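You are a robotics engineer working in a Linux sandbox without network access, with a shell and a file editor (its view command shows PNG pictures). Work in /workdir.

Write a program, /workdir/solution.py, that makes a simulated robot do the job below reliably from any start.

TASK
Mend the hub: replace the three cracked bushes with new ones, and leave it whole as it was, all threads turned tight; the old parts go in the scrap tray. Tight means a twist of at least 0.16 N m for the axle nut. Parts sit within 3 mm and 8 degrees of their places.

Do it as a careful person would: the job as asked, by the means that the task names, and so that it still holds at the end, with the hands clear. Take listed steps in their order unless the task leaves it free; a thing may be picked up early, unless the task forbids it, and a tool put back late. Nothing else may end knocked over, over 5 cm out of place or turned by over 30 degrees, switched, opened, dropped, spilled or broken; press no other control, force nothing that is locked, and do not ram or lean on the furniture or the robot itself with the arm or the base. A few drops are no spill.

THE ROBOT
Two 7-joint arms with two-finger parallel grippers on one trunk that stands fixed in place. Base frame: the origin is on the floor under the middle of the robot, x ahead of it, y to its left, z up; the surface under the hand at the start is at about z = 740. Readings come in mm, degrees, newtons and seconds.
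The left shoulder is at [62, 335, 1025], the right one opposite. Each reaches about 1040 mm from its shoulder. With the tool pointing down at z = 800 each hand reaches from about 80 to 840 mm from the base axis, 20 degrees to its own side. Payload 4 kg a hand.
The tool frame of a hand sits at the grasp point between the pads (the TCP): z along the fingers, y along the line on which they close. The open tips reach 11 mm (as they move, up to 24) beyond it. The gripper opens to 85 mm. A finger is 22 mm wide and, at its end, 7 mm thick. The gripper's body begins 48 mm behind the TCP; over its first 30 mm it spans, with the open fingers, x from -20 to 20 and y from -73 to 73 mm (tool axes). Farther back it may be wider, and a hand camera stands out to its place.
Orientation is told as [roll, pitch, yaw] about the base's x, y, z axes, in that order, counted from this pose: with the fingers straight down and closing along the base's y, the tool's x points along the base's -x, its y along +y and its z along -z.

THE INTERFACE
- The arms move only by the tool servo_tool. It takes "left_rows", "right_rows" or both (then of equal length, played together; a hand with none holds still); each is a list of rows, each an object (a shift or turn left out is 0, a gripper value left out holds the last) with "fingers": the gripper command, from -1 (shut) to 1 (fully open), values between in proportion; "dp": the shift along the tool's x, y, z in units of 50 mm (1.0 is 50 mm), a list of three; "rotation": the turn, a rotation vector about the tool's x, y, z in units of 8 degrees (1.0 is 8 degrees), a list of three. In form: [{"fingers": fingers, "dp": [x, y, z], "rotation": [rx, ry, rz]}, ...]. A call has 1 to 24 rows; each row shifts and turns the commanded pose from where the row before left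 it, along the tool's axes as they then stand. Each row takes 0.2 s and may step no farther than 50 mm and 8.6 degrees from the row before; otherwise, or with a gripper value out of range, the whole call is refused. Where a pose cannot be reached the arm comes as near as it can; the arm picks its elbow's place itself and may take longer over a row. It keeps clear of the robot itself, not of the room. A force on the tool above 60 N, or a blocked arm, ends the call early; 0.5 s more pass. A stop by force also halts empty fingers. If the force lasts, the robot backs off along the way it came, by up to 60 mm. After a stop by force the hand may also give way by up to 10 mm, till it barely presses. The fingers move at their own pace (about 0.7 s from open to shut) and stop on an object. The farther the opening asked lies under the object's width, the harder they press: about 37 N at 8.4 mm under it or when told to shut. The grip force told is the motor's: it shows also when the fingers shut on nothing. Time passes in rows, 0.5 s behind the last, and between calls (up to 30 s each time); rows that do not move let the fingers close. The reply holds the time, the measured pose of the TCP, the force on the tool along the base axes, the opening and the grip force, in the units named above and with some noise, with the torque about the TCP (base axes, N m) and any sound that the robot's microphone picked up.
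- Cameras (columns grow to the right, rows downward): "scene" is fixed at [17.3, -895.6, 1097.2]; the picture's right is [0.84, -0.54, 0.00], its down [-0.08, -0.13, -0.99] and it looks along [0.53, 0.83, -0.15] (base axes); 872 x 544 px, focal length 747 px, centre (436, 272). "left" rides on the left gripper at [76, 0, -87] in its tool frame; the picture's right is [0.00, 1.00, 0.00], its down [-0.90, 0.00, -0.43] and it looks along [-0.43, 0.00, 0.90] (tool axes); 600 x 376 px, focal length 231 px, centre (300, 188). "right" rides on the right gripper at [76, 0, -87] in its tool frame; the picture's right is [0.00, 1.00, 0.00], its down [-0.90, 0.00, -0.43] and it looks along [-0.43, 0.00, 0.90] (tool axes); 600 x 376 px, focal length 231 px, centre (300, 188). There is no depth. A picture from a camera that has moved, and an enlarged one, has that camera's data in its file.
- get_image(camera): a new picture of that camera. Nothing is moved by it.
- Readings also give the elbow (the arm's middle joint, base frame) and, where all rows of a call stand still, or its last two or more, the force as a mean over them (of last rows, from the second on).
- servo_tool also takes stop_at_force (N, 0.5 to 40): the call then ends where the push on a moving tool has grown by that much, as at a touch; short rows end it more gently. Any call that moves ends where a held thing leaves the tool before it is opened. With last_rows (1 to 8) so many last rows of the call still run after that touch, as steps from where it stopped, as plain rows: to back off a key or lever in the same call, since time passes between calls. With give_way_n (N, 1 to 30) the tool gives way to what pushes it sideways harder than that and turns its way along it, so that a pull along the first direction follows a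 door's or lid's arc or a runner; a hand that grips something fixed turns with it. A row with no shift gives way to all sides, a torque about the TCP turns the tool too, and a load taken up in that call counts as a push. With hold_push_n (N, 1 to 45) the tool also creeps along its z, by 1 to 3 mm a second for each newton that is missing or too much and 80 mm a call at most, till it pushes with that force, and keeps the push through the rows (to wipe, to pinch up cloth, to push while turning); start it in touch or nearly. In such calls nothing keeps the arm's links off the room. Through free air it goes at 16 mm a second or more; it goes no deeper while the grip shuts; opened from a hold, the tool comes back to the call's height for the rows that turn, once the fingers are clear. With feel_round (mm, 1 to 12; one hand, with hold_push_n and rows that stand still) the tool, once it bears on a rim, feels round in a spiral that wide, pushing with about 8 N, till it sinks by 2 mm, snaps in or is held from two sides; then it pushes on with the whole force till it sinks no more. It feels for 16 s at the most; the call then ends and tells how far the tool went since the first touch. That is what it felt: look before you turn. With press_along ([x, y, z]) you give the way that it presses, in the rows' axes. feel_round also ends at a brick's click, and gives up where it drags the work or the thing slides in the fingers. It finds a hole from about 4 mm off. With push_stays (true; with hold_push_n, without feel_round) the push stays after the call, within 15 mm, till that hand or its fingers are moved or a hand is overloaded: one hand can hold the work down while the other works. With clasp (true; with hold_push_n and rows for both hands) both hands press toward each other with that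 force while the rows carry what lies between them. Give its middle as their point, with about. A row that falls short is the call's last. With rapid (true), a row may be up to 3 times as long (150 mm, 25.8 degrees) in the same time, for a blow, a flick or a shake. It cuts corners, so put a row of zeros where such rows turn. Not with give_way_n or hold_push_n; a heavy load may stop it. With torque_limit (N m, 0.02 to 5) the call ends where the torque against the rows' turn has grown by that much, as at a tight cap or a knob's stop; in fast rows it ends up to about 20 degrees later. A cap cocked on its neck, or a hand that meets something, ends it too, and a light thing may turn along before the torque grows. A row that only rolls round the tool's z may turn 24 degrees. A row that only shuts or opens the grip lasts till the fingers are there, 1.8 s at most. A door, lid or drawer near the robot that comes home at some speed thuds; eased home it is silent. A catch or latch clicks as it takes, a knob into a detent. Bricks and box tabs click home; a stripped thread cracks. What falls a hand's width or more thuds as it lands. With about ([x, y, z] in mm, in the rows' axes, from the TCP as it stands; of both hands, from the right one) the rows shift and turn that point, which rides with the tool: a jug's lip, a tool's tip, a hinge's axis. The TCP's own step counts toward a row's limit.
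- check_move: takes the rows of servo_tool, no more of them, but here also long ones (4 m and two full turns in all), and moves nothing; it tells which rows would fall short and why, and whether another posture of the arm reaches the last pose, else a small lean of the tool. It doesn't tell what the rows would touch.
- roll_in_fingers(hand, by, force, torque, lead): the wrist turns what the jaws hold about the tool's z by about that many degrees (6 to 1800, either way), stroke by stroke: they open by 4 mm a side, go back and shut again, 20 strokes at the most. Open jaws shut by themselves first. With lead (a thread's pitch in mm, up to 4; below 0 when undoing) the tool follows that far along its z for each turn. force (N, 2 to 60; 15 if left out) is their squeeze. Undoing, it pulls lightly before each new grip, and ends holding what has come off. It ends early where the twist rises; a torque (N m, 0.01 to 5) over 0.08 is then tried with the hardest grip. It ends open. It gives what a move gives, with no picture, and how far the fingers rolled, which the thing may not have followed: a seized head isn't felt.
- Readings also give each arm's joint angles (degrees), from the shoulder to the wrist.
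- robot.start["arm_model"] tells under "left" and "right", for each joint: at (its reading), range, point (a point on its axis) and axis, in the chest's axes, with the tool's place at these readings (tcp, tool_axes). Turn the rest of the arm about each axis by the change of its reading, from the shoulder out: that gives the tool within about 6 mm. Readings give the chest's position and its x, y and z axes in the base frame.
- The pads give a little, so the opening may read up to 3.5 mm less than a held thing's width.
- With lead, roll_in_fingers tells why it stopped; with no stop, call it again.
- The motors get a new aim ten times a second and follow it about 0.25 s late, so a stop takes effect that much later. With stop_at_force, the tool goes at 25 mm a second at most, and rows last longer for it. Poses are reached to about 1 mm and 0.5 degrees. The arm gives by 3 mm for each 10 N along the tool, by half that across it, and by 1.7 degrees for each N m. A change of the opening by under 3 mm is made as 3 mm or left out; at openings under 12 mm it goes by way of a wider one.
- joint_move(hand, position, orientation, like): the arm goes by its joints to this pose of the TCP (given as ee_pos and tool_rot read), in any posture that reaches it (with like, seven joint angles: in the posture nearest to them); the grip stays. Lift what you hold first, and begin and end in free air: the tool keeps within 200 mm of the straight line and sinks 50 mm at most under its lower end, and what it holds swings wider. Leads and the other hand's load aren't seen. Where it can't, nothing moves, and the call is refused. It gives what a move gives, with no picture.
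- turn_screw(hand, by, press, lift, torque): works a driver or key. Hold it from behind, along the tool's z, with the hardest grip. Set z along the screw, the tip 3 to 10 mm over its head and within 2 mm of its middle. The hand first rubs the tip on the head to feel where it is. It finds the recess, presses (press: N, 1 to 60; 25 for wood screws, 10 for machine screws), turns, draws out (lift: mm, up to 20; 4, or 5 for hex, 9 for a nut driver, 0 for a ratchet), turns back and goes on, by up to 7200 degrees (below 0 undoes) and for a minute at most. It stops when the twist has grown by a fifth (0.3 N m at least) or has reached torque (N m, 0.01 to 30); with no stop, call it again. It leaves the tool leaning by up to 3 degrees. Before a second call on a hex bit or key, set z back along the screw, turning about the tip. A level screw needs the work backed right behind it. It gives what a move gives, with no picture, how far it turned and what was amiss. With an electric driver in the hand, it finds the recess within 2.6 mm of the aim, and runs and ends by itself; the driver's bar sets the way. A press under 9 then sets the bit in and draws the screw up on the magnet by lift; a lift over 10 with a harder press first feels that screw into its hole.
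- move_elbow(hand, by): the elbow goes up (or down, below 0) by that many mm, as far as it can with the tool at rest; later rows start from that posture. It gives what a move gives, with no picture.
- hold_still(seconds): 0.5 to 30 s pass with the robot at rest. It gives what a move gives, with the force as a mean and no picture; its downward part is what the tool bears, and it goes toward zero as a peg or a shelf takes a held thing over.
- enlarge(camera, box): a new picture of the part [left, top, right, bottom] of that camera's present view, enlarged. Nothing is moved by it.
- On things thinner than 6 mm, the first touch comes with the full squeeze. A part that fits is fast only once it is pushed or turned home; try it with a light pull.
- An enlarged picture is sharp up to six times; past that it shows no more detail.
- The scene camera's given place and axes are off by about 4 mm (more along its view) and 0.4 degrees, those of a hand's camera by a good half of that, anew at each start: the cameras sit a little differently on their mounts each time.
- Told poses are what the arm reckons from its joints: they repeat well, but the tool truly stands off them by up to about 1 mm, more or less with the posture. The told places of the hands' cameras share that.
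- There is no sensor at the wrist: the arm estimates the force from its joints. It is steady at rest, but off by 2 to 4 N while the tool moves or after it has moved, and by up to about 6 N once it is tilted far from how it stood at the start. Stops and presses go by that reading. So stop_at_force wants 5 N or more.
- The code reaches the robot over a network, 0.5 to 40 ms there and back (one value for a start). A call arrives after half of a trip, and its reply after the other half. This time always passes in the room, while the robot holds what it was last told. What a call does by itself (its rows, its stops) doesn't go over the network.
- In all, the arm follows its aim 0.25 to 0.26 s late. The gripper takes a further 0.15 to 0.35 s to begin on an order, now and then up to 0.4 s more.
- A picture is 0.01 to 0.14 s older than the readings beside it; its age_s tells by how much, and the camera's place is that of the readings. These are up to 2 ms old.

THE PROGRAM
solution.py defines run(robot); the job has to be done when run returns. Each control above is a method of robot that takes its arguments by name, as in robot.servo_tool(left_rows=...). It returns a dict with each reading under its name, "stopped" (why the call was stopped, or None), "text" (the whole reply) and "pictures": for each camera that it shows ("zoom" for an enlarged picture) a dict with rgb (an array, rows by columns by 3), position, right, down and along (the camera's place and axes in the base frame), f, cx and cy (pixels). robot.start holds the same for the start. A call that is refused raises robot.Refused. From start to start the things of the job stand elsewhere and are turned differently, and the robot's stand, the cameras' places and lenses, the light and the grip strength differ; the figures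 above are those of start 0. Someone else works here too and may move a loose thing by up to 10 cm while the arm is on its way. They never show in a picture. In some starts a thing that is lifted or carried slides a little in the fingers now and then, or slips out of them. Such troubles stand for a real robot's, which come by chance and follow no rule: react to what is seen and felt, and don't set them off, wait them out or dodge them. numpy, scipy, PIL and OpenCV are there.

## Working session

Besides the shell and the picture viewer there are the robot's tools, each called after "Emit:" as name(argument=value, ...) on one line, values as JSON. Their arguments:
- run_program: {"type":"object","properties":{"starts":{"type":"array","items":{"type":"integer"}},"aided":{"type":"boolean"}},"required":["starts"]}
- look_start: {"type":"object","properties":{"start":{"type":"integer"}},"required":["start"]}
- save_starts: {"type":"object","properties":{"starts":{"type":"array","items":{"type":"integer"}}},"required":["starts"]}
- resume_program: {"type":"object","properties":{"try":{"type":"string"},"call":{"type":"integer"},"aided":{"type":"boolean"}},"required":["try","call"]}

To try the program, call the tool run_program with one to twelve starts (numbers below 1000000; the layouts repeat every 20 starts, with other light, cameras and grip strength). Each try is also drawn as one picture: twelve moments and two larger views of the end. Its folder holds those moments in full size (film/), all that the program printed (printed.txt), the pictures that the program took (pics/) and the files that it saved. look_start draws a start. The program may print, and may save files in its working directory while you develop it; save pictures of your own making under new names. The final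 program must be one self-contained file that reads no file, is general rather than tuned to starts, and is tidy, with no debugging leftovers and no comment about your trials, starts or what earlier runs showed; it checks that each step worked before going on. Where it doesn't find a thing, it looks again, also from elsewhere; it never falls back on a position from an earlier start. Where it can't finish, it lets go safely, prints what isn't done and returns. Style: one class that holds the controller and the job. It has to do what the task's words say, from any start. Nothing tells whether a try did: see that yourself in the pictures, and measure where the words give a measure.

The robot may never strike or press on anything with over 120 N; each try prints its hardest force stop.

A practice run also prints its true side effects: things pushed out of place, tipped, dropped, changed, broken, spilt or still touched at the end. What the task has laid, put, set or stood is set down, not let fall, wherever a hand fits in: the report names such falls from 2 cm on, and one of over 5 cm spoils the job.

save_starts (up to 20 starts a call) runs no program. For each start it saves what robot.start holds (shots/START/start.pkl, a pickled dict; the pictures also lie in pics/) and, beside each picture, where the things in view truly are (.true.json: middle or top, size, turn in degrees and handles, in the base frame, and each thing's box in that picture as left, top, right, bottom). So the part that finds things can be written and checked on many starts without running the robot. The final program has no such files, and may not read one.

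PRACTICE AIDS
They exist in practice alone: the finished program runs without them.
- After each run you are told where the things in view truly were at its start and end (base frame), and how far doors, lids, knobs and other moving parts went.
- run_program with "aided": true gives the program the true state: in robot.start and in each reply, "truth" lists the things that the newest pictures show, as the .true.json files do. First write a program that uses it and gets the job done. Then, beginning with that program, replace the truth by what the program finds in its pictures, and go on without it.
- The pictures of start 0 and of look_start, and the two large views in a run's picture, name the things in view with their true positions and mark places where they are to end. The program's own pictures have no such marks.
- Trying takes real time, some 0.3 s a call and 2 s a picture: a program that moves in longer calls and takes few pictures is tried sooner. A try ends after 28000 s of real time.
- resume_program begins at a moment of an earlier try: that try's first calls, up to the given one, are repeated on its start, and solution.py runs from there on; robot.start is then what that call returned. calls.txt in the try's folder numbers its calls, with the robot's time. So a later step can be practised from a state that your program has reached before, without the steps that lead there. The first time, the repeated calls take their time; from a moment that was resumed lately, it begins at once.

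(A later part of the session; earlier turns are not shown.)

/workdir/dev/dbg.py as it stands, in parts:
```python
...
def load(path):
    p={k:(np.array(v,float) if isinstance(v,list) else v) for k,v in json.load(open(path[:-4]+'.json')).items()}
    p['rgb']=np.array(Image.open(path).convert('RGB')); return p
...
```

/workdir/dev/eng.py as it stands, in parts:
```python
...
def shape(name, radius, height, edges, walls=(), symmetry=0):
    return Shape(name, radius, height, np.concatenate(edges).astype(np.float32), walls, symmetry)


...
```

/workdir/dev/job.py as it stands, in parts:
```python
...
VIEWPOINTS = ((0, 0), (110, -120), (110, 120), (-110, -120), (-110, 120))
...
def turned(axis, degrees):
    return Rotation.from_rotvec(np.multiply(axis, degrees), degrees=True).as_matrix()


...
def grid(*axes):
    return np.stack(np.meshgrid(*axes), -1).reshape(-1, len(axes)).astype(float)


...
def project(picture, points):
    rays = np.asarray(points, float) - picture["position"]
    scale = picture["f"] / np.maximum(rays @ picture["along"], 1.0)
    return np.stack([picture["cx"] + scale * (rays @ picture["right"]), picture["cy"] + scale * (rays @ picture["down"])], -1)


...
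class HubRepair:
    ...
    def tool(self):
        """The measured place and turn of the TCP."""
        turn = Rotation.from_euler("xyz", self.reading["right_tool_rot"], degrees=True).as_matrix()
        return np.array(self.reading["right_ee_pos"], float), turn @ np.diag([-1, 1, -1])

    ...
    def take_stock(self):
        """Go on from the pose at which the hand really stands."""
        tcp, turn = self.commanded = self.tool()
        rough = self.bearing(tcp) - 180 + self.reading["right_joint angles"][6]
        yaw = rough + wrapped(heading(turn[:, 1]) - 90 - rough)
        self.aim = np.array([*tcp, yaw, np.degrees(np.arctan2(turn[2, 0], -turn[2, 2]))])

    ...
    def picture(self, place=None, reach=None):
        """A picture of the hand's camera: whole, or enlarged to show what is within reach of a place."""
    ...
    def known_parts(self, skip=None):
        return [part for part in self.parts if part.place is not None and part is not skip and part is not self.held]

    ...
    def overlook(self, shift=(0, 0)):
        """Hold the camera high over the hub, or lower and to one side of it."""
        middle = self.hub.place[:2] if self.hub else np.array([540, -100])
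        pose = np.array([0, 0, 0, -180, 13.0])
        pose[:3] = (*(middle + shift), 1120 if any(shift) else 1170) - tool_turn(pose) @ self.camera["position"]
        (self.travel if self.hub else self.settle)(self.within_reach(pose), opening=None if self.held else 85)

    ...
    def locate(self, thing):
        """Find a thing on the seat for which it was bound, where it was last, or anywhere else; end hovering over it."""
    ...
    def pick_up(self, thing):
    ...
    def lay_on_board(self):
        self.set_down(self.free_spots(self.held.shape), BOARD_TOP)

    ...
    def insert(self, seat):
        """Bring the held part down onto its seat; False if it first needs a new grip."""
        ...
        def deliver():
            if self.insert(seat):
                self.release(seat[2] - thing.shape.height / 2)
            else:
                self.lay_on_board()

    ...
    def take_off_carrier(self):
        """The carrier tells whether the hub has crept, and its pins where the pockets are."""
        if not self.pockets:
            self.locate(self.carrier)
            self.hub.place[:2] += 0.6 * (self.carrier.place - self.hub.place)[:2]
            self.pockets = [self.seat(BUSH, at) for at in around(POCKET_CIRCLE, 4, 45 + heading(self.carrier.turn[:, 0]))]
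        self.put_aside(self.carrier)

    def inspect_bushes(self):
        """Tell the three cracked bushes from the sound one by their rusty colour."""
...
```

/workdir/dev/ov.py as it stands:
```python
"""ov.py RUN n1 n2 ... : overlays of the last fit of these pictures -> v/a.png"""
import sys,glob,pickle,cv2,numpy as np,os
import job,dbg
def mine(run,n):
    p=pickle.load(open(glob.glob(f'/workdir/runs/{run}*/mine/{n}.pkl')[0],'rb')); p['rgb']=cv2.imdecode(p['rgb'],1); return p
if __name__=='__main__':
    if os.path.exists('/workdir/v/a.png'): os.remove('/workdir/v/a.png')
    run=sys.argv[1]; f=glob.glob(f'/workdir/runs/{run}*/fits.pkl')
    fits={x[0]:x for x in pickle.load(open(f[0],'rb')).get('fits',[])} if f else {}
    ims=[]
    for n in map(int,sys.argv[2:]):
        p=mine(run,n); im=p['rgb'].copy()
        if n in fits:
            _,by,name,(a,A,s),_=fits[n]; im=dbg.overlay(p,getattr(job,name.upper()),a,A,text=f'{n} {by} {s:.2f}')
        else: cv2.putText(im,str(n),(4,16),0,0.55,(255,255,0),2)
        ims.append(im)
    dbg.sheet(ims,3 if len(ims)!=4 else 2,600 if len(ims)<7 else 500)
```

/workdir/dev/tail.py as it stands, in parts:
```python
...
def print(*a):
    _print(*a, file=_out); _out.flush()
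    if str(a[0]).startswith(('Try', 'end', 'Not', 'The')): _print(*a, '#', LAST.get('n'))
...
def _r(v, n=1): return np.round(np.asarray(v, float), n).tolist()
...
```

View /workdir/v/c113.png

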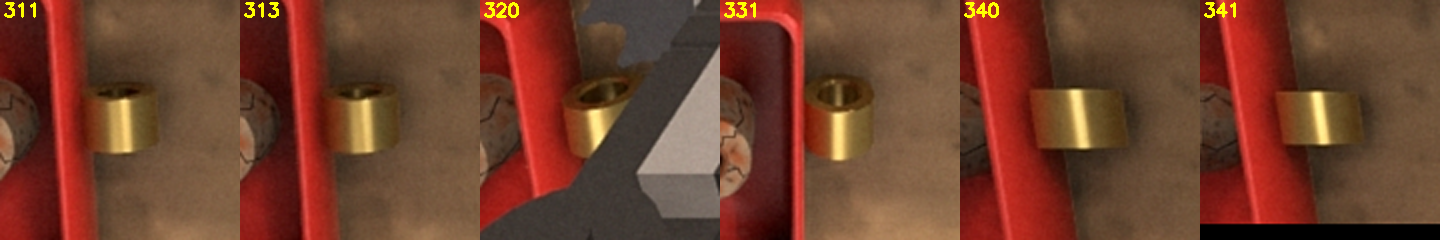

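```bash
cd /workdir/dev && python3 -c "
import ov
p=ov.mine('032_start113',311)
for t in p['truth']: print(t)
print({k:v for k,v in p.items() if k not in ('rgb','truth')})
"; cat ../runs/032_start113/printed.txt | tail -20; ls ../runs/032_start113
```

```text
{'name': 'damper bush', 'centre': [424.0, -66.0, 825.0], 'size': [28.0, 28.0, 26.0], 'yaw': 173.0, 'tilt': 0, 'foot_top_z': [812.0, 838.0]}
{'name': 'damper bush', 'centre': [482.0, -124.0, 825.0], 'size': [28.0, 28.0, 26.0], 'yaw': 120.0, 'tilt': 180, 'foot_top_z': [812.0, 838.0]}
{'name': 'damper bush', 'centre': [482.0, -66.0, 825.0], 'size': [28.0, 28.0, 26.0], 'yaw': -87.0, 'tilt': 0, 'foot_top_z': [812.0, 838.0]}
{'name': 'sprocket carrier', 'centre': [453.0, -95.0, 844.0], 'size': [148.0, 148.0, 48.0], 'yaw': -90.0, 'tilt': 0, 'foot_top_z': [820.0, 868.0]}
{'name': 'axle collar', 'centre': [338.0, 24.0, 763.0], 'size': [22.0, 22.0, 16.0], 'yaw': 90.0, 'tilt': 90, 'foot_top_z': [749.0, 777.0]}
{'name': 'thick washer', 'centre': [418.0, -227.0, 754.0], 'size': [30.0, 30.0, 4.0], 'yaw': 17.0, 'tilt': 0, 'foot_top_z': [752.0, 756.0]}
{'name': 'axle nut', 'centre': [307.0, -50.0, 758.0], 'size': [24.0, 24.0, 12.0], 'yaw': 161.0, 'tilt': 0, 'foot_top_z': [752.0, 764.0]}
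{'name': 'cracked bush', 'centre': [334.0, 100.0, 769.0], 'size': [28.0, 28.0, 26.0], 'yaw': -135.0, 'tilt': 0, 'foot_top_z': [756.0, 782.0]}
{'name': 'cracked bush', 'centre': [335.0, 137.0, 769.0], 'size': [28.0, 28.0, 26.0], 'yaw': -45.0, 'tilt': 0, 'foot_top_z': [756.0, 782.0]}
{'name': 'cracked bush', 'centre': [335.0, 64.0, 769.0], 'size': [28.0, 28.0, 26.0], 'yaw': -120.0, 'tilt': 0, 'foot_top_z': [756.0, 782.0]}
{'name': 'scrap', 'top': [333.0, 100.0, 756.0], 'size': [124.0, 94.0], 'yaw': -90.0}
{'name': 'rear hub', 'centre': [453.0, -95.0, 828.0], 'size': [150.0, 150.0, 152.0], 'yaw': -90.0, 'tilt': 0, 'foot_top_z': [752.0, 904.0]}
{'name': 'rear hub board', 'centre': [428.0, -95.0, 750.0], 'size': [560.0, 320.0, 20.0], 'yaw': -90.0, 'tilt': 0, 'foot_top_z': [740.0, 760.0]}
{'name': 'scrap tray', 'centre': [333.0, 100.0, 767.0], 'size': [130.0, 100.0, 30.0], 'yaw': -90.0, 'tilt': 0, 'foot_top_z': [752.0, 782.0]}
{'name': 'rear hub leaflet', 'centre': [722.0, -85.0, 873.0], 'size': [420.0, 193.0, 265.0], 'yaw': -91.0, 'tilt': 0, 'foot_top_z': [740.0, 1005.0]}
{'position': array([ 452.29106526,  -92.85140349, 1167.99268502]), 'right': array([ 0.0033, -1.    ,  0.0025]), 'down': array([-0.9764, -0.0027,  0.2158]), 'along': array([-0.2158, -0.0032, -0.9764]), 'f': 703.3, 'cx': 298.5, 'cy': 149.9, 'age_s': 0.039, 'n': 311, 'tool': (array([ 398. ,  -94.9, 1067.9]), array([[ 9.73974484e-01,  1.74532837e-03,  2.26650962e-01],
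       [ 1.69990788e-03, -9.99998477e-01,  3.95580956e-04],
       [ 2.26651307e-01,  2.71050543e-20, -9.73975967e-01]])), 'by': 'sightings'}
Trying to put the collar back: the collar left the fingers # 298
Trying to put the collar back: the collar is not to be found # 356
Trying to put the collar back: the collar is not to be found # 418
Trying to put the collar back: the collar is not to be found # 478
Trying to put the collar back: the hand met something on its way down # 542
Trying to put the collar back: the hand met something on its way down # 549
Not done: put the collar back; put the washer back; tighten the nut; see cracked bush 1 in the tray; see cracked bush 2 in the tray; see cracked bush 3 in the tray # 550
end call 550 t 766.7 real 766 # 550
calls.txt
dev.txt
film
film.png
fits.pkl
mine
pics
printed.txt
solution.py
state0.pkl
state1.pkl
state10.pkl
state11.pkl
state12.pkl
state13.pkl
state14.pkl
state15.pkl
state16.pkl
state2.pkl
state3.pkl
state4.pkl
state5.pkl
state6.pkl
state7.pkl
state8.pkl
state9.pkl
trace.txt
```

```bash
cd /workdir/dev && grep -n "left the fingers" ../runs/0*/dev.txt | cut -c1-200; for r in 032_start113; do grep -n -B6 -A3 "left the tool" ../runs/$r/trace.txt | cut -c1-260; done
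```

```text
../runs/029_start79/dev.txt:168:Trying to tighten the nut: the nut left the fingers
../runs/032_start108/dev.txt:88:Trying to fit new bush 2: the new bush left the fingers
../runs/032_start108/dev.txt:126:Trying to put the carrier back: the carrier left the fingers
../runs/032_start113/dev.txt:122:Trying to put the collar back: the collar left the fingers
412-      reach_for goal [329.8, -4.9, 779.9, -119.9, 0.0] err [0.3, 0.2, 0.4] [-0.0, -0.2, 0.1]
413-295 servo_tool 1 [] t 451.7 p [330.0, -4.8, 780.2] r [0.2, 0.1, -119.8] F [-0.8, -0.5, -0.2] w 22.0 J [31, 42, -28, 110, 33, 36, -20]  
414-296 servo_tool 2 [] t 452.6 p [330.0, -4.6, 815.2] r [0.2, 0.0, -119.9] F [0.9, -0.6, -2.6] w 22.0 J [29, 38, -32, 108, 29, 42, -17]  
415-      pick_up goal [329.8, -4.9, 814.9, -119.9, 0.0] err [0.2, 0.3, 0.3] [-0.1, -0.2, -0.0]
416-297 servo_tool 1 [] t 453.4 p [329.8, -5.1, 824.6] r [0.2, 0.1, -119.9] F [-0.4, -0.6, -2.2] w 22.0 J [28, 37, -32, 108, 29, 43, -17]  
417-      travel goal [329.8, -4.9, 824.2, -119.9, 0.0] err [0.0, -0.2, 0.4] [-0.0, -0.2, -0.0]
418:298 servo_tool 10 [] t 455.3 p [402.7, -58.2, 929.1] r [-0.1, 0.2, -119.8] F [-0.6, -0.5, -1.8] w 0.0 J [12, 29, -38, 98, 20, 60, 3] stopped in row 8 (right hand): the held thing left the tool; the commanded pose is now the measured one 
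419-299 servo_tool 3 [] t 456.5 p [453.1, -95.1, 939.1] r [-0.1, 0.2, -119.8] F [-1.1, -0.4, -0.9] w 33.9 J [6, 31, -38, 93, 20, 63, 11]  
420-      settle goal [452.8, -95.1, 939.0, -119.8, 0.0] err [0.3, 0.0, 0.1] [0.2, -0.0, -0.0]
421-300 servo_tool 2 [('stop_at_force', 10)] t 457.4 p [453.0, -94.9, 931.0] r [0.0, 0.1, -119.9] F [-0.3, 0.1, -1.0] w 33.9 J [6, 32, -37, 93, 21, 62, 11]  
```

```bash
cd /workdir/dev && cat > scatter.py <<'EOF'
# harness: drop parts on their way, then take mosaics from the viewpoints
NAMES = {'nut': 'axle nut', 'washer': 'thick washer', 'collar': 'axle collar', 'carrier': 'sprocket carrier', 'new bush': 'damper bush', 'cracked bush': 'cracked bush'}
rng = np.random.default_rng()
class Scatter(Dev):
    slip_in = None
    def play(self, rows, **limits):
        if self.held and self.slip_in is not None:
            if self.slip_in < len(rows) and not limits:
                k, self.slip_in = max(self.slip_in, 0), None
                rows = rows[:k] + [{**r, 'fingers': min(1.0, (self.held.shape.width + 14) / 42.5 - 1)} for r in rows[k:k + 4]]
                self.reading = self.robot.servo_tool(right_rows=rows)
                self.reading = self.robot.servo_tool(right_rows=[{'fingers': -1}]); self.opening = 0
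                lost, self.held = self.held, None
                print('  DROP', lost.name, _r(self.tool()[0]))
                raise RuntimeError(f"the {lost.name} left the fingers")
            self.slip_in -= len(rows)
        return super().play(rows, **limits)
    def truth(self):
        self.take_stock(); self.overlook(); return self.picture()['truth']
    def from_truth(self, thing):
        others = [p.place for p in self.known_parts(thing)]
        c = [t for t in self.truth() if t['name'] == NAMES[thing.name] and all(np.linalg.norm(o - t['centre']) > 9 for o in others)]
        print('  LANDED', thing.name, [(t['centre'], t['yaw'], t['tilt']) for t in c])
        thing.place = np.array(c[0]['centre'], float) if c else None
        if c: thing.turn = turned(Y, 90) if 45 < c[0]['tilt'] < 135 else LEVEL
    def drop(self, thing, deliver):
        try:
            if self.held is not thing: self.locate(thing); self.pick_up(thing)
            self.slip_in = int(rng.integers(1, 9)); deliver()
        except RuntimeError as e: print('  ', e)
        self.slip_in = None
        self.from_truth(thing)
    def mosaic(self, k):
        tiles, first = [], None
        for j in range(6):
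            row = []
            for i in range(6):
                box = [100 * i, int(round(62.6 * j)), 100 * i + 100, int(round(62.6 * j)) + 63]
                p = self.robot.enlarge(camera='right', box=box)['pictures']['zoom']
                row.append({**p, 'rgb': cv2.imencode('.jpg', p['rgb'], [1, 96])[1], 'box': box})
            tiles += row
        pickle.dump((tiles, self.mount_error, self.tool()), open(f'mosaic{k}.pkl', 'wb'))
    def scatter(self):
        for part in (self.nut, self.washer, self.collar): self.drop(part, self.lay_on_board)
        self.take_off_carrier(); self.inspect_bushes()
        cracked = [b for b in self.fitted if b.cracked]; pockets = [b.place for b in cracked]
        for b in cracked[:2]: self.drop(b, self.lay_in_tray)
        for b, p in zip(self.spares[:2], pockets): self.drop(b, lambda: self.insert(p) or self.lay_on_board())
    def shots(self):
        for k, shift in enumerate(VIEWPOINTS):
            self.overlook(shift); self.picture()
            print('  VIEW', k, self.robot.n)
            for cell in self.board.place + (grid((-92, 96), (-265, 0, 265), [6]) + (shift[0] / 2, shift[1], 0)) @ self.board.turn.T:
                self.picture(cell, 117)
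            if k in (0, 1, 4): self.mosaic(k)
    def steps(self):
        return super().steps()[:3] + [('scatter', self.scatter), ('shots', self.shots)]
Dev = Scatter
EOF
cat job.py tail.py scatter.py > ../solution.py && python3 -m py_compile ../solution.py && echo ok; rm -rf ../runs/027_* ../runs/028_*/pics ../runs/029_*/pics
```

```text
ok
```

Emit:
run_program(starts=[20,21,22,23,26,27,29,31,33,35], aided=true)

```text
start 20: the program ran to its end; ended at 275 s after 288 calls; force stops 0; side effects: rh worn was dropped, not set down; picture: runs/033_start20/film.png
truly, at the start (base frame, mm): damper bush middle [487.0, 70.0, 765.0], turned -179.0 degrees; damper bush middle [460.0, -26.0, 765.0], turned -30.0 degrees; damper bush middle [559.0, -257.0, 765.0], turned -97.0 degrees; damper bush middle [424.0, -224.0, 825.0], turned -90.0 degrees; sprocket carrier middle [453.0, -195.0, 844.0], turned -90.0 degrees; axle collar middle [453.0, -195.0, 876.0], turned -90.0 degrees; thick washer middle [453.0, -195.0, 886.0], turned -90.0 degrees; axle nut middle [453.0, -195.0, 894.0], turned -90.0 degrees; scrap top [378.0, -7.0, 756.0], turned -89.0 degrees; scrap tray middle [378.0, -7.0, 767.0], turned -89.0 degrees; rear hub middle [453.0, -195.0, 828.0], turned -90.0 degrees; rear hub board middle [428.0, -195.0, 750.0], turned -90.0 degrees
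truly, at the end (base frame, mm): damper bush middle [483.0, -106.0, 765.0], turned 149.0 degrees; damper bush middle [460.0, -26.0, 765.0], turned -30.0 degrees; damper bush middle [564.0, -205.0, 766.0], turned -90.0 degrees; damper bush middle [424.0, -224.0, 825.0], turned -90.0 degrees; sprocket carrier middle [508.0, -419.0, 776.0], turned -90.0 degrees; axle collar middle [430.0, -314.0, 760.0], turned -91.0 degrees; thick washer middle [527.0, -288.0, 754.0], turned -124.0 degrees; axle nut middle [424.0, -338.0, 758.0], turned 126.0 degrees; cracked bush middle [482.0, -224.0, 825.0], turned -90.0 degrees; cracked bush middle [482.0, -163.0, 834.0], turned -90.0 degrees; cracked bush middle [409.0, -98.0, 765.0], turned -105.0 degrees; scrap top [378.0, -7.0, 756.0], turned -89.0 degrees; rear hub middle [453.0, -195.0, 828.0], turned -90.0 degrees; rear hub board middle [428.0, -195.0, 750.0], turned -90.0 degrees; scrap tray middle [378.0, -7.0, 767.0], turned -89.0 degrees; rear hub leaflet middle [750.0, -211.0, 873.0], turned -81.0 degrees
The hub is mended. # 288
end call 288 t 274.7 real 346 # 288

start 21: the program ran to its end; ended at 270 s after 293 calls; force stops 0; side effects: rh worn was dropped, not set down; picture: runs/033_start21/film.png
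truly, at the start (base frame, mm): damper bush middle [473.0, 73.0, 765.0], turned 53.0 degrees; damper bush middle [445.0, 131.0, 765.0], turned 138.0 degrees; damper bush middle [342.0, -101.0, 765.0], turned 66.0 degrees; sprocket carrier middle [453.0, -145.0, 844.0], turned -90.0 degrees; axle collar middle [453.0, -145.0, 876.0], turned -90.0 degrees; thick washer middle [453.0, -145.0, 886.0], turned -90.0 degrees; axle nut middle [453.0, -145.0, 894.0], turned -90.0 degrees; cracked bush middle [424.0, -116.0, 825.0], turned -90.0 degrees; scrap top [333.0, 50.0, 756.0], turned -90.0 degrees; rear hub middle [453.0, -145.0, 828.0], turned -90.0 degrees; scrap tray middle [333.0, 50.0, 767.0], turned -90.0 degrees; rear hub board middle [428.0, -145.0, 750.0], turned -90.0 degrees
truly, at the end (base frame, mm): damper bush middle [451.0, -24.0, 768.0], turned 28.0 degrees; damper bush middle [445.0, 131.0, 765.0], turned 138.0 degrees; damper bush middle [422.0, -119.0, 834.0], turned 100.0 degrees; damper bush middle [424.0, -174.0, 825.0], turned -90.0 degrees; sprocket carrier middle [496.0, -345.0, 776.0], turned -90.0 degrees; axle collar middle [538.0, -389.0, 787.0], turned -115.0 degrees; thick washer middle [432.0, -29.0, 754.0], turned -97.0 degrees; axle nut middle [333.0, -65.0, 758.0], turned 110.0 degrees; cracked bush middle [482.0, -174.0, 825.0], turned -90.0 degrees; cracked bush middle [456.0, 4.0, 766.0], turned -98.0 degrees; cracked bush middle [330.0, 84.0, 769.0], turned -120.0 degrees; scrap top [333.0, 50.0, 756.0], turned -90.0 degrees; rear hub middle [453.0, -145.0, 828.0], turned -90.0 degrees; rear hub board middle [428.0, -145.0, 750.0], turned -90.0 degrees; scrap tray middle [333.0, 50.0, 767.0], turned -90.0 degrees; rear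 hub leaflet middle [710.0, -108.0, 873.0], turned -91.0 degrees
The hub is mended. # 293
end call 293 t 270.1 real 335 # 293

start 22: the program ran to its end; ended at 285 s after 292 calls; force stops 0; side effects: rh worn on the floor; picture: runs/033_start22/film.png
truly, at the start (base frame, mm): damper bush middle [514.0, 161.0, 753.0], turned 132.0 degrees; damper bush middle [571.0, 78.0, 765.0], turned -46.0 degrees; damper bush middle [556.0, -24.0, 765.0], turned -36.0 degrees; sprocket carrier middle [503.0, -145.0, 844.0], turned -90.0 degrees; axle collar middle [503.0, -145.0, 876.0], turned -90.0 degrees; thick washer middle [503.0, -145.0, 886.0], turned -90.0 degrees; axle nut middle [503.0, -145.0, 894.0], turned -90.0 degrees; cracked bush middle [532.0, -116.0, 825.0], turned -90.0 degrees; cracked bush middle [474.0, -116.0, 825.0], turned -90.0 degrees; scrap top [408.0, 5.0, 756.0], turned -7.0 degrees; scrap tray middle [408.0, 5.0, 767.0], turned -7.0 degrees; rear hub middle [503.0, -145.0, 828.0], turned -90.0 degrees
truly, at the end (base frame, mm): damper bush middle [514.0, 161.0, 753.0], turned 132.0 degrees; damper bush middle [512.0, -37.0, 765.0], turned -28.0 degrees; damper bush middle [571.0, 42.0, 766.0], turned 161.0 degrees; damper bush middle [474.0, -175.0, 825.0], turned -90.0 degrees; sprocket carrier middle [559.0, -353.0, 776.0], turned -90.0 degrees; axle collar middle [440.0, -305.0, 762.0], turned -91.0 degrees; thick washer middle [461.0, -288.0, 754.0], turned -90.0 degrees; axle nut middle [431.0, -277.0, 758.0], turned 134.0 degrees; cracked bush middle [532.0, -175.0, 825.0], turned -90.0 degrees; cracked bush middle [534.0, -117.0, 834.0], turned -90.0 degrees; scrap top [408.0, 5.0, 756.0], turned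 -7.0 degrees; rear hub middle [503.0, -146.0, 828.0], turned -90.0 degrees; rear hub board middle [478.0, -145.0, 750.0], turned -90.0 degrees; scrap tray middle [408.0, 5.0, 767.0], turned -7.0 degrees; rear hub leaflet middle [803.0, -186.0, 873.0], turned -101.0 degrees
The hub is mended. # 292
end call 292 t 284.5 real 349 # 292

start 23: the program ran to its end; ended at 281 s after 294 calls; force stops 0; side effects: rh worn was dropped, not set down; rh worn was dropped, not set down; picture: runs/033_start23/film.png
truly, at the start (base frame, mm): damper bush middle [557.0, -104.0, 765.0], turned -9.0 degrees; damper bush middle [456.0, 159.0, 765.0], turned 33.0 degrees; damper bush middle [443.0, 26.0, 765.0], turned -56.0 degrees; sprocket carrier middle [453.0, -95.0, 844.0], turned -90.0 degrees; axle collar middle [453.0, -95.0, 876.0], turned -90.0 degrees; thick washer middle [453.0, -95.0, 886.0], turned -90.0 degrees; axle nut middle [453.0, -95.0, 894.0], turned -90.0 degrees; cracked bush middle [482.0, -66.0, 825.0], turned -90.0 degrees; cracked bush middle [424.0, -66.0, 825.0], turned -90.0 degrees; scrap top [333.0, 100.0, 756.0], turned -90.0 degrees; rear hub middle [453.0, -95.0, 828.0], turned -90.0 degrees; scrap tray middle [333.0, 100.0, 767.0], turned -90.0 degrees; rear hub board middle [428.0, -95.0, 750.0], turned -90.0 degrees
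truly, at the end (base frame, mm): damper bush middle [557.0, -104.0, 765.0], turned -9.0 degrees; damper bush middle [481.0, -57.0, 839.0], turned 80.0 degrees; damper bush middle [439.0, 16.0, 765.0], turned -36.0 degrees; damper bush middle [424.0, -124.0, 825.0], turned -90.0 degrees; sprocket carrier middle [497.0, -294.0, 776.0], turned -90.0 degrees; axle collar middle [481.0, -361.0, 787.0], turned 82.0 degrees; thick washer middle [315.0, -40.0, 754.0], turned -127.0 degrees; axle nut middle [440.0, -276.0, 785.0], turned 161.0 degrees; cracked bush middle [482.0, -124.0, 825.0], turned -90.0 degrees; cracked bush middle [360.0, 96.0, 769.0], turned -53.0 degrees; cracked bush middle [401.0, 1.0, 766.0], turned 180.0 degrees; scrap top [333.0, 100.0, 756.0], turned -90.0 degrees; rear hub middle [453.0, -95.0, 828.0], turned -90.0 degrees; rear hub board middle [428.0, -95.0, 750.0], turned -90.0 degrees; scrap tray middle [333.0, 100.0, 767.0], turned -90.0 degrees; rear hub leaflet middle [740.0, -38.0, 873.0], turned -100.0 degrees
The hub is mended. # 294
end call 294 t 281.0 real 355 # 294

start 26: the program ran to its end; ended at 294 s after 301 calls; force stops 0; side effects: rh worn was dropped, not set down; rh worn was dropped, not set down; picture: runs/033_start26/film.png
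truly, at the start (base frame, mm): damper bush middle [574.0, 20.0, 765.0], turned 16.0 degrees; damper bush middle [343.0, 23.0, 765.0], turned -99.0 degrees; damper bush middle [491.0, 189.0, 765.0], turned 125.0 degrees; sprocket carrier middle [453.0, 5.0, 844.0], turned -90.0 degrees; axle collar middle [453.0, 5.0, 876.0], turned -90.0 degrees; thick washer middle [453.0, 5.0, 886.0], turned -90.0 degrees; axle nut middle [453.0, 5.0, 894.0], turned -90.0 degrees; cracked bush middle [424.0, 34.0, 825.0], turned -90.0 degrees; scrap top [333.0, 200.0, 756.0], turned -90.0 degrees; rear hub middle [453.0, 5.0, 828.0], turned -90.0 degrees; scrap tray middle [333.0, 200.0, 767.0], turned -90.0 degrees; rear hub board middle [428.0, 5.0, 750.0], turned -90.0 degrees
truly, at the end (base frame, mm): damper bush middle [574.0, 20.0, 765.0], turned 16.0 degrees; damper bush middle [425.0, 32.0, 834.0], turned -113.0 degrees; damper bush middle [482.0, 34.0, 825.0], turned 171.0 degrees; damper bush middle [424.0, -24.0, 825.0], turned -90.0 degrees; sprocket carrier middle [497.0, -193.0, 776.0], turned -90.0 degrees; axle collar middle [366.0, -31.0, 760.0], turned -28.0 degrees; thick washer middle [444.0, -222.0, 781.0], turned -101.0 degrees; axle nut middle [357.0, -107.0, 758.0], turned 151.0 degrees; cracked bush middle [482.0, -24.0, 825.0], turned -90.0 degrees; cracked bush middle [434.0, 99.0, 765.0], turned -76.0 degrees; cracked bush middle [376.0, 107.0, 765.0], turned 160.0 degrees; scrap top [333.0, 200.0, 756.0], turned -90.0 degrees; rear hub middle [453.0, 5.0, 828.0], turned -90.0 degrees; rear hub board middle [428.0, 5.0, 750.0], turned -90.0 degrees; scrap tray middle [333.0, 200.0, 767.0], turned -90.0 degrees; blue work shirt middle [518.0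, 543.0, 788.0], its own corners (two of the hem, then the upper outer ends) [[511.0, 637.0, 748.0], [537.0, 532.0, 746.0], [389.0, 625.0, 756.0], [579.0, 611.0, 745.0]], the middle of its top edge [483.0, 432.0, 748.0], 12% lying open
The hub is mended. # 301
end call 301 t 293.9 real 368 # 301

start 27: the program ran to its end; ended at 283 s after 304 calls; force stops 0; side effects: none; picture: runs/033_start27/film.png
truly, at the start (base frame, mm): damper bush middle [579.0, -164.0, 765.0], turned -158.0 degrees; damper bush middle [539.0, -70.0, 765.0], turned -46.0 degrees; damper bush middle [461.0, 113.0, 754.0], turned 178.0 degrees; sprocket carrier middle [453.0, -195.0, 844.0], turned -90.0 degrees; axle collar middle [453.0, -195.0, 876.0], turned -90.0 degrees; thick washer middle [453.0, -195.0, 886.0], turned -90.0 degrees; axle nut middle [453.0, -195.0, 894.0], turned -90.0 degrees; cracked bush middle [482.0, -166.0, 825.0], turned -90.0 degrees; cracked bush middle [424.0, -166.0, 825.0], turned -90.0 degrees; scrap top [333.0, 0.0, 756.0], turned -90.0 degrees; scrap tray middle [333.0, 0.0, 767.0], turned -90.0 degrees; rear hub middle [453.0, -195.0, 828.0], turned -90.0 degrees; rear hub board middle [428.0, -195.0, 750.0], turned -90.0 degrees; blue work shirt middle [660.0, 297.0, 788.0], its own corners (two of the hem, then the upper outer ends) [[633.0, 388.0, 748.0], [681.0, 290.0, 746.0], [516.0, 349.0, 756.0], [705.0, 377.0, 745.0]], the middle of its top edge [649.0, 181.0, 748.0], 12% lying open; orange washing basket middle [639.0, 284.0, 782.0], turned -79.0 degrees; rear hub leaflet middle [742.0, -137.0, 873.0], turned -96.0 degrees
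truly, at the end (base frame, mm): damper bush middle [579.0, -164.0, 765.0], turned -158.0 degrees; damper bush middle [485.0, -167.0, 834.0], turned -5.0 degrees; damper bush middle [461.0, 113.0, 754.0], turned 178.0 degrees; damper bush middle [424.0, -224.0, 825.0], turned -90.0 degrees; sprocket carrier middle [498.0, -394.0, 776.0], turned -92.0 degrees; axle collar middle [482.0, -464.0, 787.0], turned -91.0 degrees; thick washer middle [431.0, -26.0, 754.0], turned -87.0 degrees; axle nut middle [562.0, -292.0, 758.0], turned 131.0 degrees; cracked bush middle [482.0, -224.0, 825.0], turned -90.0 degrees; cracked bush middle [336.0, 32.0, 769.0], turned -45.0 degrees; cracked bush middle [334.0, -39.0, 769.0], turned -120.0 degrees; scrap top [333.0, 0.0, 756.0], turned -90.0 degrees; rear hub middle [453.0, -195.0, 828.0], turned -90.0 degrees; rear hub board middle [428.0, -195.0, 750.0], turned -90.0 degrees; scrap tray middle [333.0, 0.0, 767.0], turned -90.0 degrees; rear hub leaflet middle [742.0, -137.0, 873.0], turned -96.0 degrees
The hub is mended. # 304
end call 304 t 283.0 real 362 # 304

start 29: the program ran to its end; ended at 286 s after 292 calls; force stops 0; side effects: rh collar on the floor; rh worn was dropped, not set down; picture: runs/033_start29/film.png
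truly, at the start (base frame, mm): damper bush middle [572.0, 91.0, 765.0], turned 47.0 degrees; damper bush middle [602.0, 197.0, 765.0], turned -168.0 degrees; damper bush middle [611.0, -116.0, 765.0], turned 119.0 degrees; sprocket carrier middle [503.0, -45.0, 844.0], turned -90.0 degrees; axle collar middle [503.0, -45.0, 876.0], turned -90.0 degrees; thick washer middle [503.0, -45.0, 886.0], turned -90.0 degrees; axle nut middle [503.0, -45.0, 894.0], turned -90.0 degrees; scrap top [417.0, 125.0, 756.0], turned 127.0 degrees; scrap tray middle [417.0, 125.0, 767.0], turned 127.0 degrees; rear hub middle [503.0, -45.0, 828.0], turned -90.0 degrees; rear hub board middle [478.0, -45.0, 750.0], turned -90.0 degrees
truly, at the end (base frame, mm): damper bush middle [572.0, 91.0, 765.0], turned 47.0 degrees; damper bush middle [654.0, 12.0, 754.0], turned 1.0 degrees; damper bush middle [538.0, 63.0, 766.0], turned 73.0 degrees; damper bush middle [474.0, -74.0, 825.0], turned -90.0 degrees; sprocket carrier middle [545.0, -244.0, 776.0], turned -90.0 degrees; axle collar middle [362.0, -1158.0, 11.0], turned -111.0 degrees; thick washer middle [421.0, -145.0, 754.0], turned 64.0 degrees; axle nut middle [388.0, -108.0, 758.0], turned 24.0 degrees; cracked bush middle [532.0, -74.0, 825.0], turned -90.0 degrees; cracked bush middle [513.0, 73.0, 765.0], turned 100.0 degrees; cracked bush middle [447.0, 47.0, 765.0], turned -90.0 degrees; scrap top [417.0, 125.0, 756.0], turned 127.0 degrees; rear hub middle [503.0, -45.0, 828.0], turned -90.0 degrees; rear hub board middle [478.0, -45.0, 750.0], turned -90.0 degrees; scrap tray middle [417.0, 125.0, 767.0], turned 127.0 degrees; rear hub leaflet middle [773.0, -21.0, 873.0], turned -90.0 degrees
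The hub is mended. # 292
end call 292 t 285.8 real 356 # 292

start 31: the program ran to its end; ended at 288 s after 289 calls; force stops 0; side effects: rh worn was dropped, not set down; picture: runs/033_start31/film.png
truly, at the start (base frame, mm): damper bush middle [630.0, 34.0, 765.0], turned 178.0 degrees; damper bush middle [502.0, 87.0, 765.0], turned -26.0 degrees; damper bush middle [390.0, -132.0, 765.0], turned -5.0 degrees; sprocket carrier middle [503.0, -145.0, 844.0], turned -90.0 degrees; axle collar middle [503.0, -145.0, 876.0], turned -90.0 degrees; thick washer middle [503.0, -145.0, 886.0], turned -90.0 degrees; axle nut middle [503.0, -145.0, 894.0], turned -90.0 degrees; cracked bush middle [532.0, -116.0, 825.0], turned -90.0 degrees; cracked bush middle [474.0, -116.0, 825.0], turned -90.0 degrees; scrap top [383.0, 50.0, 756.0], turned -90.0 degrees; rear hub middle [503.0, -145.0, 828.0], turned -90.0 degrees; rear hub board middle [478.0, -145.0, 750.0], turned -90.0 degrees; scrap tray middle [383.0, 50.0, 767.0], turned -90.0 degrees; rear hub leaflet middle [765.0, -119.0, 873.0], turned -88.0 degrees
truly, at the end (base frame, mm): damper bush middle [599.0, -8.0, 765.0], turned 137.0 degrees; damper bush middle [499.0, 57.0, 765.0], turned -29.0 degrees; damper bush middle [390.0, -132.0, 765.0], turned -5.0 degrees; damper bush middle [474.0, -174.0, 825.0], turned -90.0 degrees; sprocket carrier middle [542.0, -350.0, 776.0], turned -90.0 degrees; axle collar middle [524.0, -395.0, 787.0], turned -98.0 degrees; thick washer middle [463.0, -252.0, 754.0], turned -89.0 degrees; axle nut middle [436.0, -255.0, 758.0], turned 140.0 degrees; cracked bush middle [532.0, -174.0, 825.0], turned -90.0 degrees; cracked bush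 middle [479.0, -50.0, 765.0], turned -75.0 degrees; cracked bush middle [393.0, 64.0, 769.0], turned -118.0 degrees; scrap top [383.0, 50.0, 756.0], turned -90.0 degrees; rear hub middle [503.0, -145.0, 828.0], turned -90.0 degrees; rear hub board middle [478.0, -145.0, 750.0], turned -90.0 degrees; scrap tray middle [383.0, 50.0, 767.0], turned -90.0 degrees; rear hub leaflet middle [765.0, -119.0, 873.0], turned -88.0 degrees
The hub is mended. # 289
end call 289 t 288.1 real 358 # 289

start 33: the program ran to its end; ended at 282 s after 290 calls; force stops 0; side effects: rh worn was dropped, not set down; rh worn was dropped, not set down; picture: runs/033_start33/film.png
truly, at the start (base frame, mm): damper bush middle [423.0, 131.0, 765.0], turned -112.0 degrees; damper bush middle [497.0, 216.0, 754.0], turned 1.0 degrees; damper bush middle [460.0, 18.0, 765.0], turned -43.0 degrees; sprocket carrier middle [453.0, -95.0, 844.0], turned -90.0 degrees; axle collar middle [453.0, -95.0, 876.0], turned -90.0 degrees; thick washer middle [453.0, -95.0, 886.0], turned -90.0 degrees; axle nut middle [453.0, -95.0, 894.0], turned -90.0 degrees; cracked bush middle [424.0, -66.0, 825.0], turned -90.0 degrees; scrap top [333.0, 100.0, 756.0], turned -90.0 degrees; scrap tray middle [333.0, 100.0, 767.0], turned -90.0 degrees; rear hub middle [453.0, -95.0, 828.0], turned -90.0 degrees; rear hub board middle [428.0, -95.0, 750.0], turned -90.0 degrees
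truly, at the end (base frame, mm): damper bush middle [480.0, -64.0, 834.0], turned -68.0 degrees; damper bush middle [431.0, 142.0, 766.0], turned -161.0 degrees; damper bush middle [460.0, 18.0, 765.0], turned -43.0 degrees; damper bush middle [424.0, -124.0, 825.0], turned -90.0 degrees; sprocket carrier middle [495.0, -292.0, 776.0], turned -90.0 degrees; axle collar middle [362.0, -63.0, 760.0], turned -81.0 degrees; thick washer middle [345.0, -35.0, 755.0], turned -119.0 degrees; axle nut middle [328.0, -54.0, 758.0], turned 154.0 degrees; cracked bush middle [482.0, -124.0, 825.0], turned -90.0 degrees; cracked bush middle [434.0, 2.0, 765.0], turned -75.0 degrees; cracked bush middle [360.0, 55.0, 770.0], turned -84.0 degrees; scrap top [333.0, 100.0, 756.0], turned -90.0 degrees; rear hub middle [453.0, -95.0, 828.0], turned -90.0 degrees; rear hub board middle [428.0, -95.0, 750.0], turned -90.0 degrees; scrap tray middle [333.0, 100.0, 767.0], turned -90.0 degrees; rear hub leaflet middle [722.0, -85.0, 873.0], turned -91.0 degrees
The hub is mended. # 290
end call 290 t 282.1 real 361 # 290

start 35: the program ran to its end; ended at 291 s after 293 calls; force stops 0; side effects: rh worn was dropped, not set down; picture: runs/033_start35/film.png
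truly, at the start (base frame, mm): damper bush middle [692.0, 162.0, 754.0], turned 0.0 degrees; damper bush middle [721.0, -178.0, 765.0], turned -160.0 degrees; damper bush middle [633.0, 151.0, 753.0], turned 74.0 degrees; sprocket carrier middle [603.0, -145.0, 844.0], turned -90.0 degrees; axle collar middle [603.0, -145.0, 876.0], turned -90.0 degrees; thick washer middle [603.0, -145.0, 886.0], turned -90.0 degrees; axle nut middle [603.0, -145.0, 894.0], turned -90.0 degrees; cracked bush middle [632.0, -116.0, 825.0], turned -90.0 degrees; cracked bush middle [574.0, -116.0, 825.0], turned -90.0 degrees; scrap top [507.0, 32.0, 756.0], turned -38.0 degrees; scrap tray middle [507.0, 32.0, 767.0], turned -38.0 degrees
truly, at the end (base frame, mm): damper bush middle [693.0, 82.0, 766.0], turned 12.0 degrees; damper bush middle [721.0, -178.0, 765.0], turned -160.0 degrees; damper bush middle [631.0, 79.0, 765.0], turned 117.0 degrees; damper bush middle [574.0, -175.0, 825.0], turned -90.0 degrees; sprocket carrier middle [645.0, -343.0, 776.0], turned -90.0 degrees; axle collar middle [604.0, -400.0, 790.0], turned -16.0 degrees; thick washer middle [487.0, -232.0, 755.0], turned 107.0 degrees; axle nut middle [468.0, -250.0, 758.0], turned 135.0 degrees; cracked bush middle [632.0, -175.0, 825.0], turned -90.0 degrees; cracked bush middle [564.0, -40.0, 765.0], turned -124.0 degrees; cracked bush middle [565.0, -66.0, 784.0], turned 171.0 degrees; scrap top [506.0, 33.0, 756.0], turned -39.0 degrees; rear hub middle [603.0, -145.0, 828.0], turned -90.0 degrees; rear hub board middle [578.0, -145.0, 750.0], turned -90.0 degrees; scrap tray middle [506.0, 33.0, 767.0], turned -39.0 degrees; rear hub leaflet middle [872.0, -60.0, 873.0], turned -93.0 degrees
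The hub is mended. # 293
end call 293 t 290.6 real 352 # 293
```

```bash
cd /workdir/runs && for r in 033_*; do echo $r; grep "DROP\|LANDED" $r/dev.txt | paste - - | cut -c1-170; done; du -sh 033_start20
```

```text
033_start20
  DROP nut [414.2, -401.3, 852.9]	  LANDED nut [([424.0, -338.0, 758.0], 126.0, 0)]
  DROP washer [544.3, -308.3, 834.8]	  LANDED washer [([527.0, -288.0, 754.0], -124.0, 0)]
  DROP collar [418.4, -375.5, 863.5]	  LANDED collar [([430.0, -314.0, 760.0], -91.0, 0)]
  DROP cracked bush [482.8, -168.4, 955.9]	  LANDED cracked bush [([483.0, -163.0, 834.0], -90.0, 41)]
  DROP cracked bush [396.6, -44.5, 899.8]	  LANDED cracked bush [([409.0, -98.0, 765.0], -105.0, 0)]
  DROP new bush [483.2, -168.0, 939.6]	  LANDED new bush [([483.0, -106.0, 765.0], 149.0, 0)]
  DROP new bush [468.9, -197.9, 955.0]	  LANDED new bush [([564.0, -205.0, 766.0], -90.0, 90)]
033_start21
  DROP nut [316.0, -54.1, 825.5]	  LANDED nut [([333.0, -65.0, 758.0], 110.0, 0)]
  DROP washer [426.9, 9.8, 820.0]	  LANDED washer [([432.0, -29.0, 754.0], -97.0, 0)]
  DROP collar [524.8, -215.8, 886.6]	  LANDED collar [([495.0, -188.0, 855.0], -115.0, 0)]
  DROP cracked bush [345.2, 66.2, 874.5]	  LANDED cracked bush [([456.0, 4.0, 766.0], -98.0, 90)]
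  DROP cracked bush [329.9, 85.4, 865.0]	  LANDED cracked bush [([330.0, 84.0, 769.0], -120.0, 0)]
  DROP new bush [470.6, -116.5, 931.1]	  LANDED new bush [([445.0, 131.0, 765.0], 138.0, 0), ([422.0, -119.0, 834.0], 100.0, 43)]
  DROP new bush [429.2, -89.2, 895.8]	  LANDED new bush [([451.0, -24.0, 768.0], 28.0, 15), ([422.0, -119.0, 834.0], 100.0, 43)]
033_start22
  DROP nut [429.7, -277.0, 824.1]	  LANDED nut [([431.0, -277.0, 758.0], 134.0, 0)]
  DROP washer [440.4, -357.3, 836.5]	  LANDED washer [([461.0, -288.0, 754.0], -90.0, 0)]
  DROP collar [429.2, -338.9, 824.6]	  LANDED collar [([440.0, -305.0, 762.0], -91.0, 11)]
  DROP cracked bush [531.5, -119.2, 955.3]	  LANDED cracked bush [([534.0, -117.0, 834.0], -90.0, 19)]
  DROP cracked bush [394.8, -14.3, 875.2]	  LANDED cracked bush [([29.0, -535.0, 14.0], 109.0, 90)]
  DROP new bush [532.6, -118.5, 906.8]	  LANDED new bush [([571.0, 42.0, 766.0], 161.0, 90)]
  DROP new bush [474.7, -118.9, 906.6]	  LANDED new bush [([512.0, -37.0, 765.0], -28.0, 0)]
033_start23
  DROP nut [344.2, -59.8, 873.2]	  LANDED nut [([396.0, -76.0, 853.0], 161.0, 0)]
  DROP washer [298.4, -47.5, 820.2]	  LANDED washer [([315.0, -40.0, 754.0], -127.0, 0)]
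  DROP collar [432.8, -161.5, 917.8]	  LANDED collar [([437.0, -162.0, 855.0], 82.0, 180)]
  DROP cracked bush [332.8, 136.0, 866.5]	  LANDED cracked bush [([360.0, 96.0, 769.0], -53.0, 0)]
  DROP cracked bush [383.5, 20.8, 908.8]	  LANDED cracked bush [([401.0, 1.0, 766.0], 180.0, 90)]
  DROP new bush [482.5, -62.9, 906.5]	  LANDED new bush [([481.0, -57.0, 839.0], 80.0, 0)]
  DROP new bush [437.1, 3.1, 883.9]	  LANDED new bush [([439.0, 16.0, 765.0], -36.0, 0)]
033_start26
  DROP nut [357.2, -106.9, 815.4]	  LANDED nut [([357.0, -107.0, 758.0], 151.0, 0)]
  DROP washer [354.5, -49.5, 866.6]	  LANDED washer [([400.0, -24.0, 849.0], -102.0, 0)]
  DROP collar [345.6, -46.4, 887.5]	  LANDED collar [([366.0, -31.0, 760.0], -28.0, 180)]
  DROP cracked bush [399.3, 144.8, 905.5]	  LANDED cracked bush [([434.0, 99.0, 765.0], -76.0, 0)]
  DROP cracked bush [378.8, 134.6, 886.5]	  LANDED cracked bush [([376.0, 107.0, 765.0], 160.0, 180)]
  DROP new bush [482.2, 33.7, 872.5]	  LANDED new bush [([574.0, 20.0, 765.0], 16.0, 0), ([482.0, 34.0, 825.0], 171.0, 0)]
  DROP new bush [423.0, 35.6, 874.0]	  LANDED new bush [([425.0, 32.0, 834.0], -113.0, 18), ([482.0, 34.0, 825.0], 171.0, 0)]
033_start27
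  DROP nut [562.5, -293.1, 823.6]	  LANDED nut [([562.0, -292.0, 758.0], 131.0, 0)]
  DROP washer [432.0, -38.8, 819.8]	  LANDED washer [([431.0, -26.0, 754.0], -87.0, 0)]
  DROP collar [425.8, -348.5, 878.3]	  LANDED collar [([439.0, -266.0, 855.0], -90.0, 0)]
  DROP cracked bush [336.6, 32.5, 864.9]	  LANDED cracked bush [([336.0, 32.0, 769.0], -45.0, 0)]
  DROP cracked bush [332.5, -39.1, 830.5]	  LANDED cracked bush [([334.0, -39.0, 769.0], -120.0, 0)]
  DROP new bush [485.3, -166.5, 873.0]	  LANDED new bush [([579.0, -164.0, 765.0], -158.0, 0), ([481.0, -164.0, 833.0], 0.0, 17), ([461.0, 113.0, 754.0], 178.0, 90)]
  LANDED new bush [([485.0, -167.0, 834.0], -5.0, 35), ([461.0, 113.0, 754.0], 178.0, 90)]	
033_start29
  DROP nut [390.9, -136.9, 841.7]	  LANDED nut [([388.0, -108.0, 758.0], 24.0, 180)]
  DROP washer [404.1, -154.8, 835.4]	  LANDED washer [([421.0, -145.0, 754.0], 64.0, 180)]
  DROP collar [452.6, -136.3, 894.1]	  LANDED collar [([362.0, -1158.0, 11.0], -111.0, 90)]
  DROP cracked bush [475.0, 54.2, 917.5]	  LANDED cracked bush [([513.0, 73.0, 765.0], 100.0, 180)]
  DROP cracked bush [418.8, 105.2, 877.5]	  LANDED cracked bush [([447.0, 47.0, 765.0], -90.0, 0)]
  DROP new bush [549.6, 49.4, 909.8]	  LANDED new bush [([556.0, 61.0, 766.0], 152.0, 90)]
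  DROP new bush [482.9, -23.3, 930.0]	  LANDED new bush [([654.0, 12.0, 754.0], 1.0, 90), ([538.0, 63.0, 766.0], 73.0, 90)]
033_start31
  DROP nut [426.0, -271.5, 827.4]	  LANDED nut [([436.0, -255.0, 758.0], 140.0, 0)]
  DROP washer [451.3, -268.0, 867.5]	  LANDED washer [([463.0, -252.0, 754.0], -89.0, 0)]
  DROP collar [459.7, -239.4, 894.1]	  LANDED collar [([485.0, -191.0, 855.0], -98.0, 0)]
  DROP cracked bush [451.2, -6.0, 904.8]	  LANDED cracked bush [([479.0, -50.0, 765.0], -75.0, 0)]
  DROP cracked bush [385.0, 83.4, 866.4]	  LANDED cracked bush [([393.0, 64.0, 769.0], -118.0, 0)]
  DROP new bush [584.8, -37.5, 892.6]	  LANDED new bush [([599.0, -8.0, 765.0], 137.0, 0), ([390.0, -132.0, 765.0], -5.0, 0)]
  DROP new bush [489.7, -15.2, 869.5]	  LANDED new bush [([499.0, 57.0, 765.0], -29.0, 0), ([390.0, -132.0, 765.0], -5.0, 0)]
033_start33
  DROP nut [307.1, -48.5, 825.3]	  LANDED nut [([328.0, -54.0, 758.0], 154.0, 0)]
  DROP washer [311.3, -18.2, 831.7]	  LANDED washer [([349.0, -38.0, 755.0], -132.0, 4)]
  DROP collar [294.6, -13.5, 824.7]	  LANDED collar [([362.0, -63.0, 760.0], -81.0, 0)]
  DROP cracked bush [392.5, 55.1, 901.8]	  LANDED cracked bush [([434.0, 2.0, 765.0], -75.0, 0)]
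  DROP cracked bush [343.7, 110.7, 870.3]	  LANDED cracked bush [([360.0, 55.0, 770.0], -84.0, 90)]
  DROP new bush [483.6, -66.2, 906.8]	  LANDED new bush [([480.0, -64.0, 834.0], -68.0, 41), ([460.0, 18.0, 765.0], -43.0, 0)]
  DROP new bush [420.7, 125.8, 865.0]	  LANDED new bush [([431.0, 142.0, 766.0], -161.0, 90), ([460.0, 18.0, 765.0], -43.0, 0)]
033_start35
  DROP nut [457.1, -256.9, 826.3]	  LANDED nut [([468.0, -250.0, 758.0], 135.0, 0)]
  DROP washer [447.6, -314.0, 820.0]	  LANDED washer [([487.0, -232.0, 755.0], 107.0, 176)]
  DROP collar [529.0, -225.6, 892.8]	  LANDED collar [([564.0, -203.0, 858.0], -15.0, 91)]
  DROP cracked bush [527.5, -4.8, 895.1]	  LANDED cracked bush [([564.0, -40.0, 765.0], -125.0, 0)]
  DROP cracked bush [502.7, 2.9, 877.1]	  LANDED cracked bush [([565.0, -66.0, 784.0], 171.0, 136)]
  DROP new bush [631.6, 46.5, 879.3]	  LANDED new bush [([721.0, -178.0, 765.0], -160.0, 0), ([631.0, 79.0, 765.0], 117.0, 0)]
  DROP new bush [692.4, 148.7, 888.1]	  LANDED new bush [([693.0, 82.0, 766.0], 12.0, 90), ([631.0, 79.0, 765.0], 117.0, 0)]
62M	033_start20
```

```bash
cd /workdir/dev && cat > mos.py <<'EOF'
import pickle,cv2,numpy as np,functools,re,glob
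import ov
@functools.lru_cache(6)
def mosaic(run,k):
    tiles,err,tool=pickle.load(open(f'/workdir/runs/{run}/mosaic{k}.pkl','rb'))
    n=views(run)[k]; whole=ov.mine(run,n)
    F=6*whole['f']; CX,CY=6*whole['cx'],6*whole['cy']
    big=np.zeros((2256,3600,3),np.uint8)
    for t in tiles:
        im=cv2.imdecode(t['rgb'],1); s=F/t['f']
        x0,y0=CX-t['cx']*s,CY-t['cy']*s
        a,b=int(round(x0)),int(round(y0)); w,h=min(int(round(im.shape[1]*s)),3600-a),min(int(round(im.shape[0]*s)),2256-b)
        M=np.array([[s,0,x0-a+0.5*s-0.5],[0,s,y0-b+0.5*s-0.5]])
        big[b:b+h,a:a+w]=cv2.warpAffine(im,M,(w,h),flags=cv2.INTER_CUBIC,borderMode=cv2.BORDER_REPLICATE)
    return {**whole,'rgb':big,'f':F,'cx':CX,'cy':CY}
@functools.lru_cache(None)
def views(run): return {int(a):int(b) for a,b in re.findall(r'VIEW (\d+) (\d+)',open(f'/workdir/runs/{run}/dev.txt').read())}
def truth(run):
    out={}
    for k,n in views(run).items():
        for t in ov.mine(run,n)['truth']:
            if 'centre' in t and 'tilt' in t: out[(t['name'],tuple(np.round(np.array(t['centre'])/12).astype(int)))]=t
    res=[]
    for t in out.values():
        if all(o['name']!=t['name'] or np.linalg.norm(np.subtract(o['centre'],t['centre']))>5 for o in res): res.append(t)
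    return res
RUNS=sorted(p.split('/')[-1] for p in glob.glob('/workdir/runs/033_*'))
if __name__=='__main__':
    import job,dbg
    tiles=[]
    for run in RUNS:
        m=mosaic(run,0)
        for t in truth(run):
            z=t['centre'][2]
            if t['name'] in('damper bush','cracked bush','axle collar','thick washer','axle nut') and z>700 and (min(t['tilt'],abs(t['tilt']-180))>3 or z>775 and z!=825):
                u,v=job.project(m,t['centre']).astype(int); im=cv2.copyMakeBorder(m['rgb'],110,110,110,110,0)[v:v+220,u:u+220].copy()
                cv2.putText(im,f"{run[9:]} z{z:.0f} t{t['tilt']}",(3,16),0,0.55,(255,255,0),2); tiles.append(im)
    tiles+= [tiles[0]*0]*(-len(tiles)%8)
    cv2.imwrite('/workdir/v/a.png',np.vstack([np.hstack(tiles[i:i+8]) for i in range(0,len(tiles),8)])[...,::-1])
EOF
python3 mos.py && python3 -c "
import pickle,cv2
t=pickle.load(open('/workdir/runs/033_start20/mosaic0.pkl','rb'))[0]
for x in t[:2]+t[7:8]: print(cv2.imdecode(x['rgb'],1).shape,x['f'],x['cx'],x['cy'],x['box'])"
```

```text
(376, 600, 3) 1378.1 1790.5 1122.0 [0, 0, 100, 63]
(376, 600, 3) 1378.1 1195.2 1122.0 [100, 0, 200, 63]
(376, 600, 3) 1378.1 1195.2 746.0 [100, 63, 200, 126]
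```

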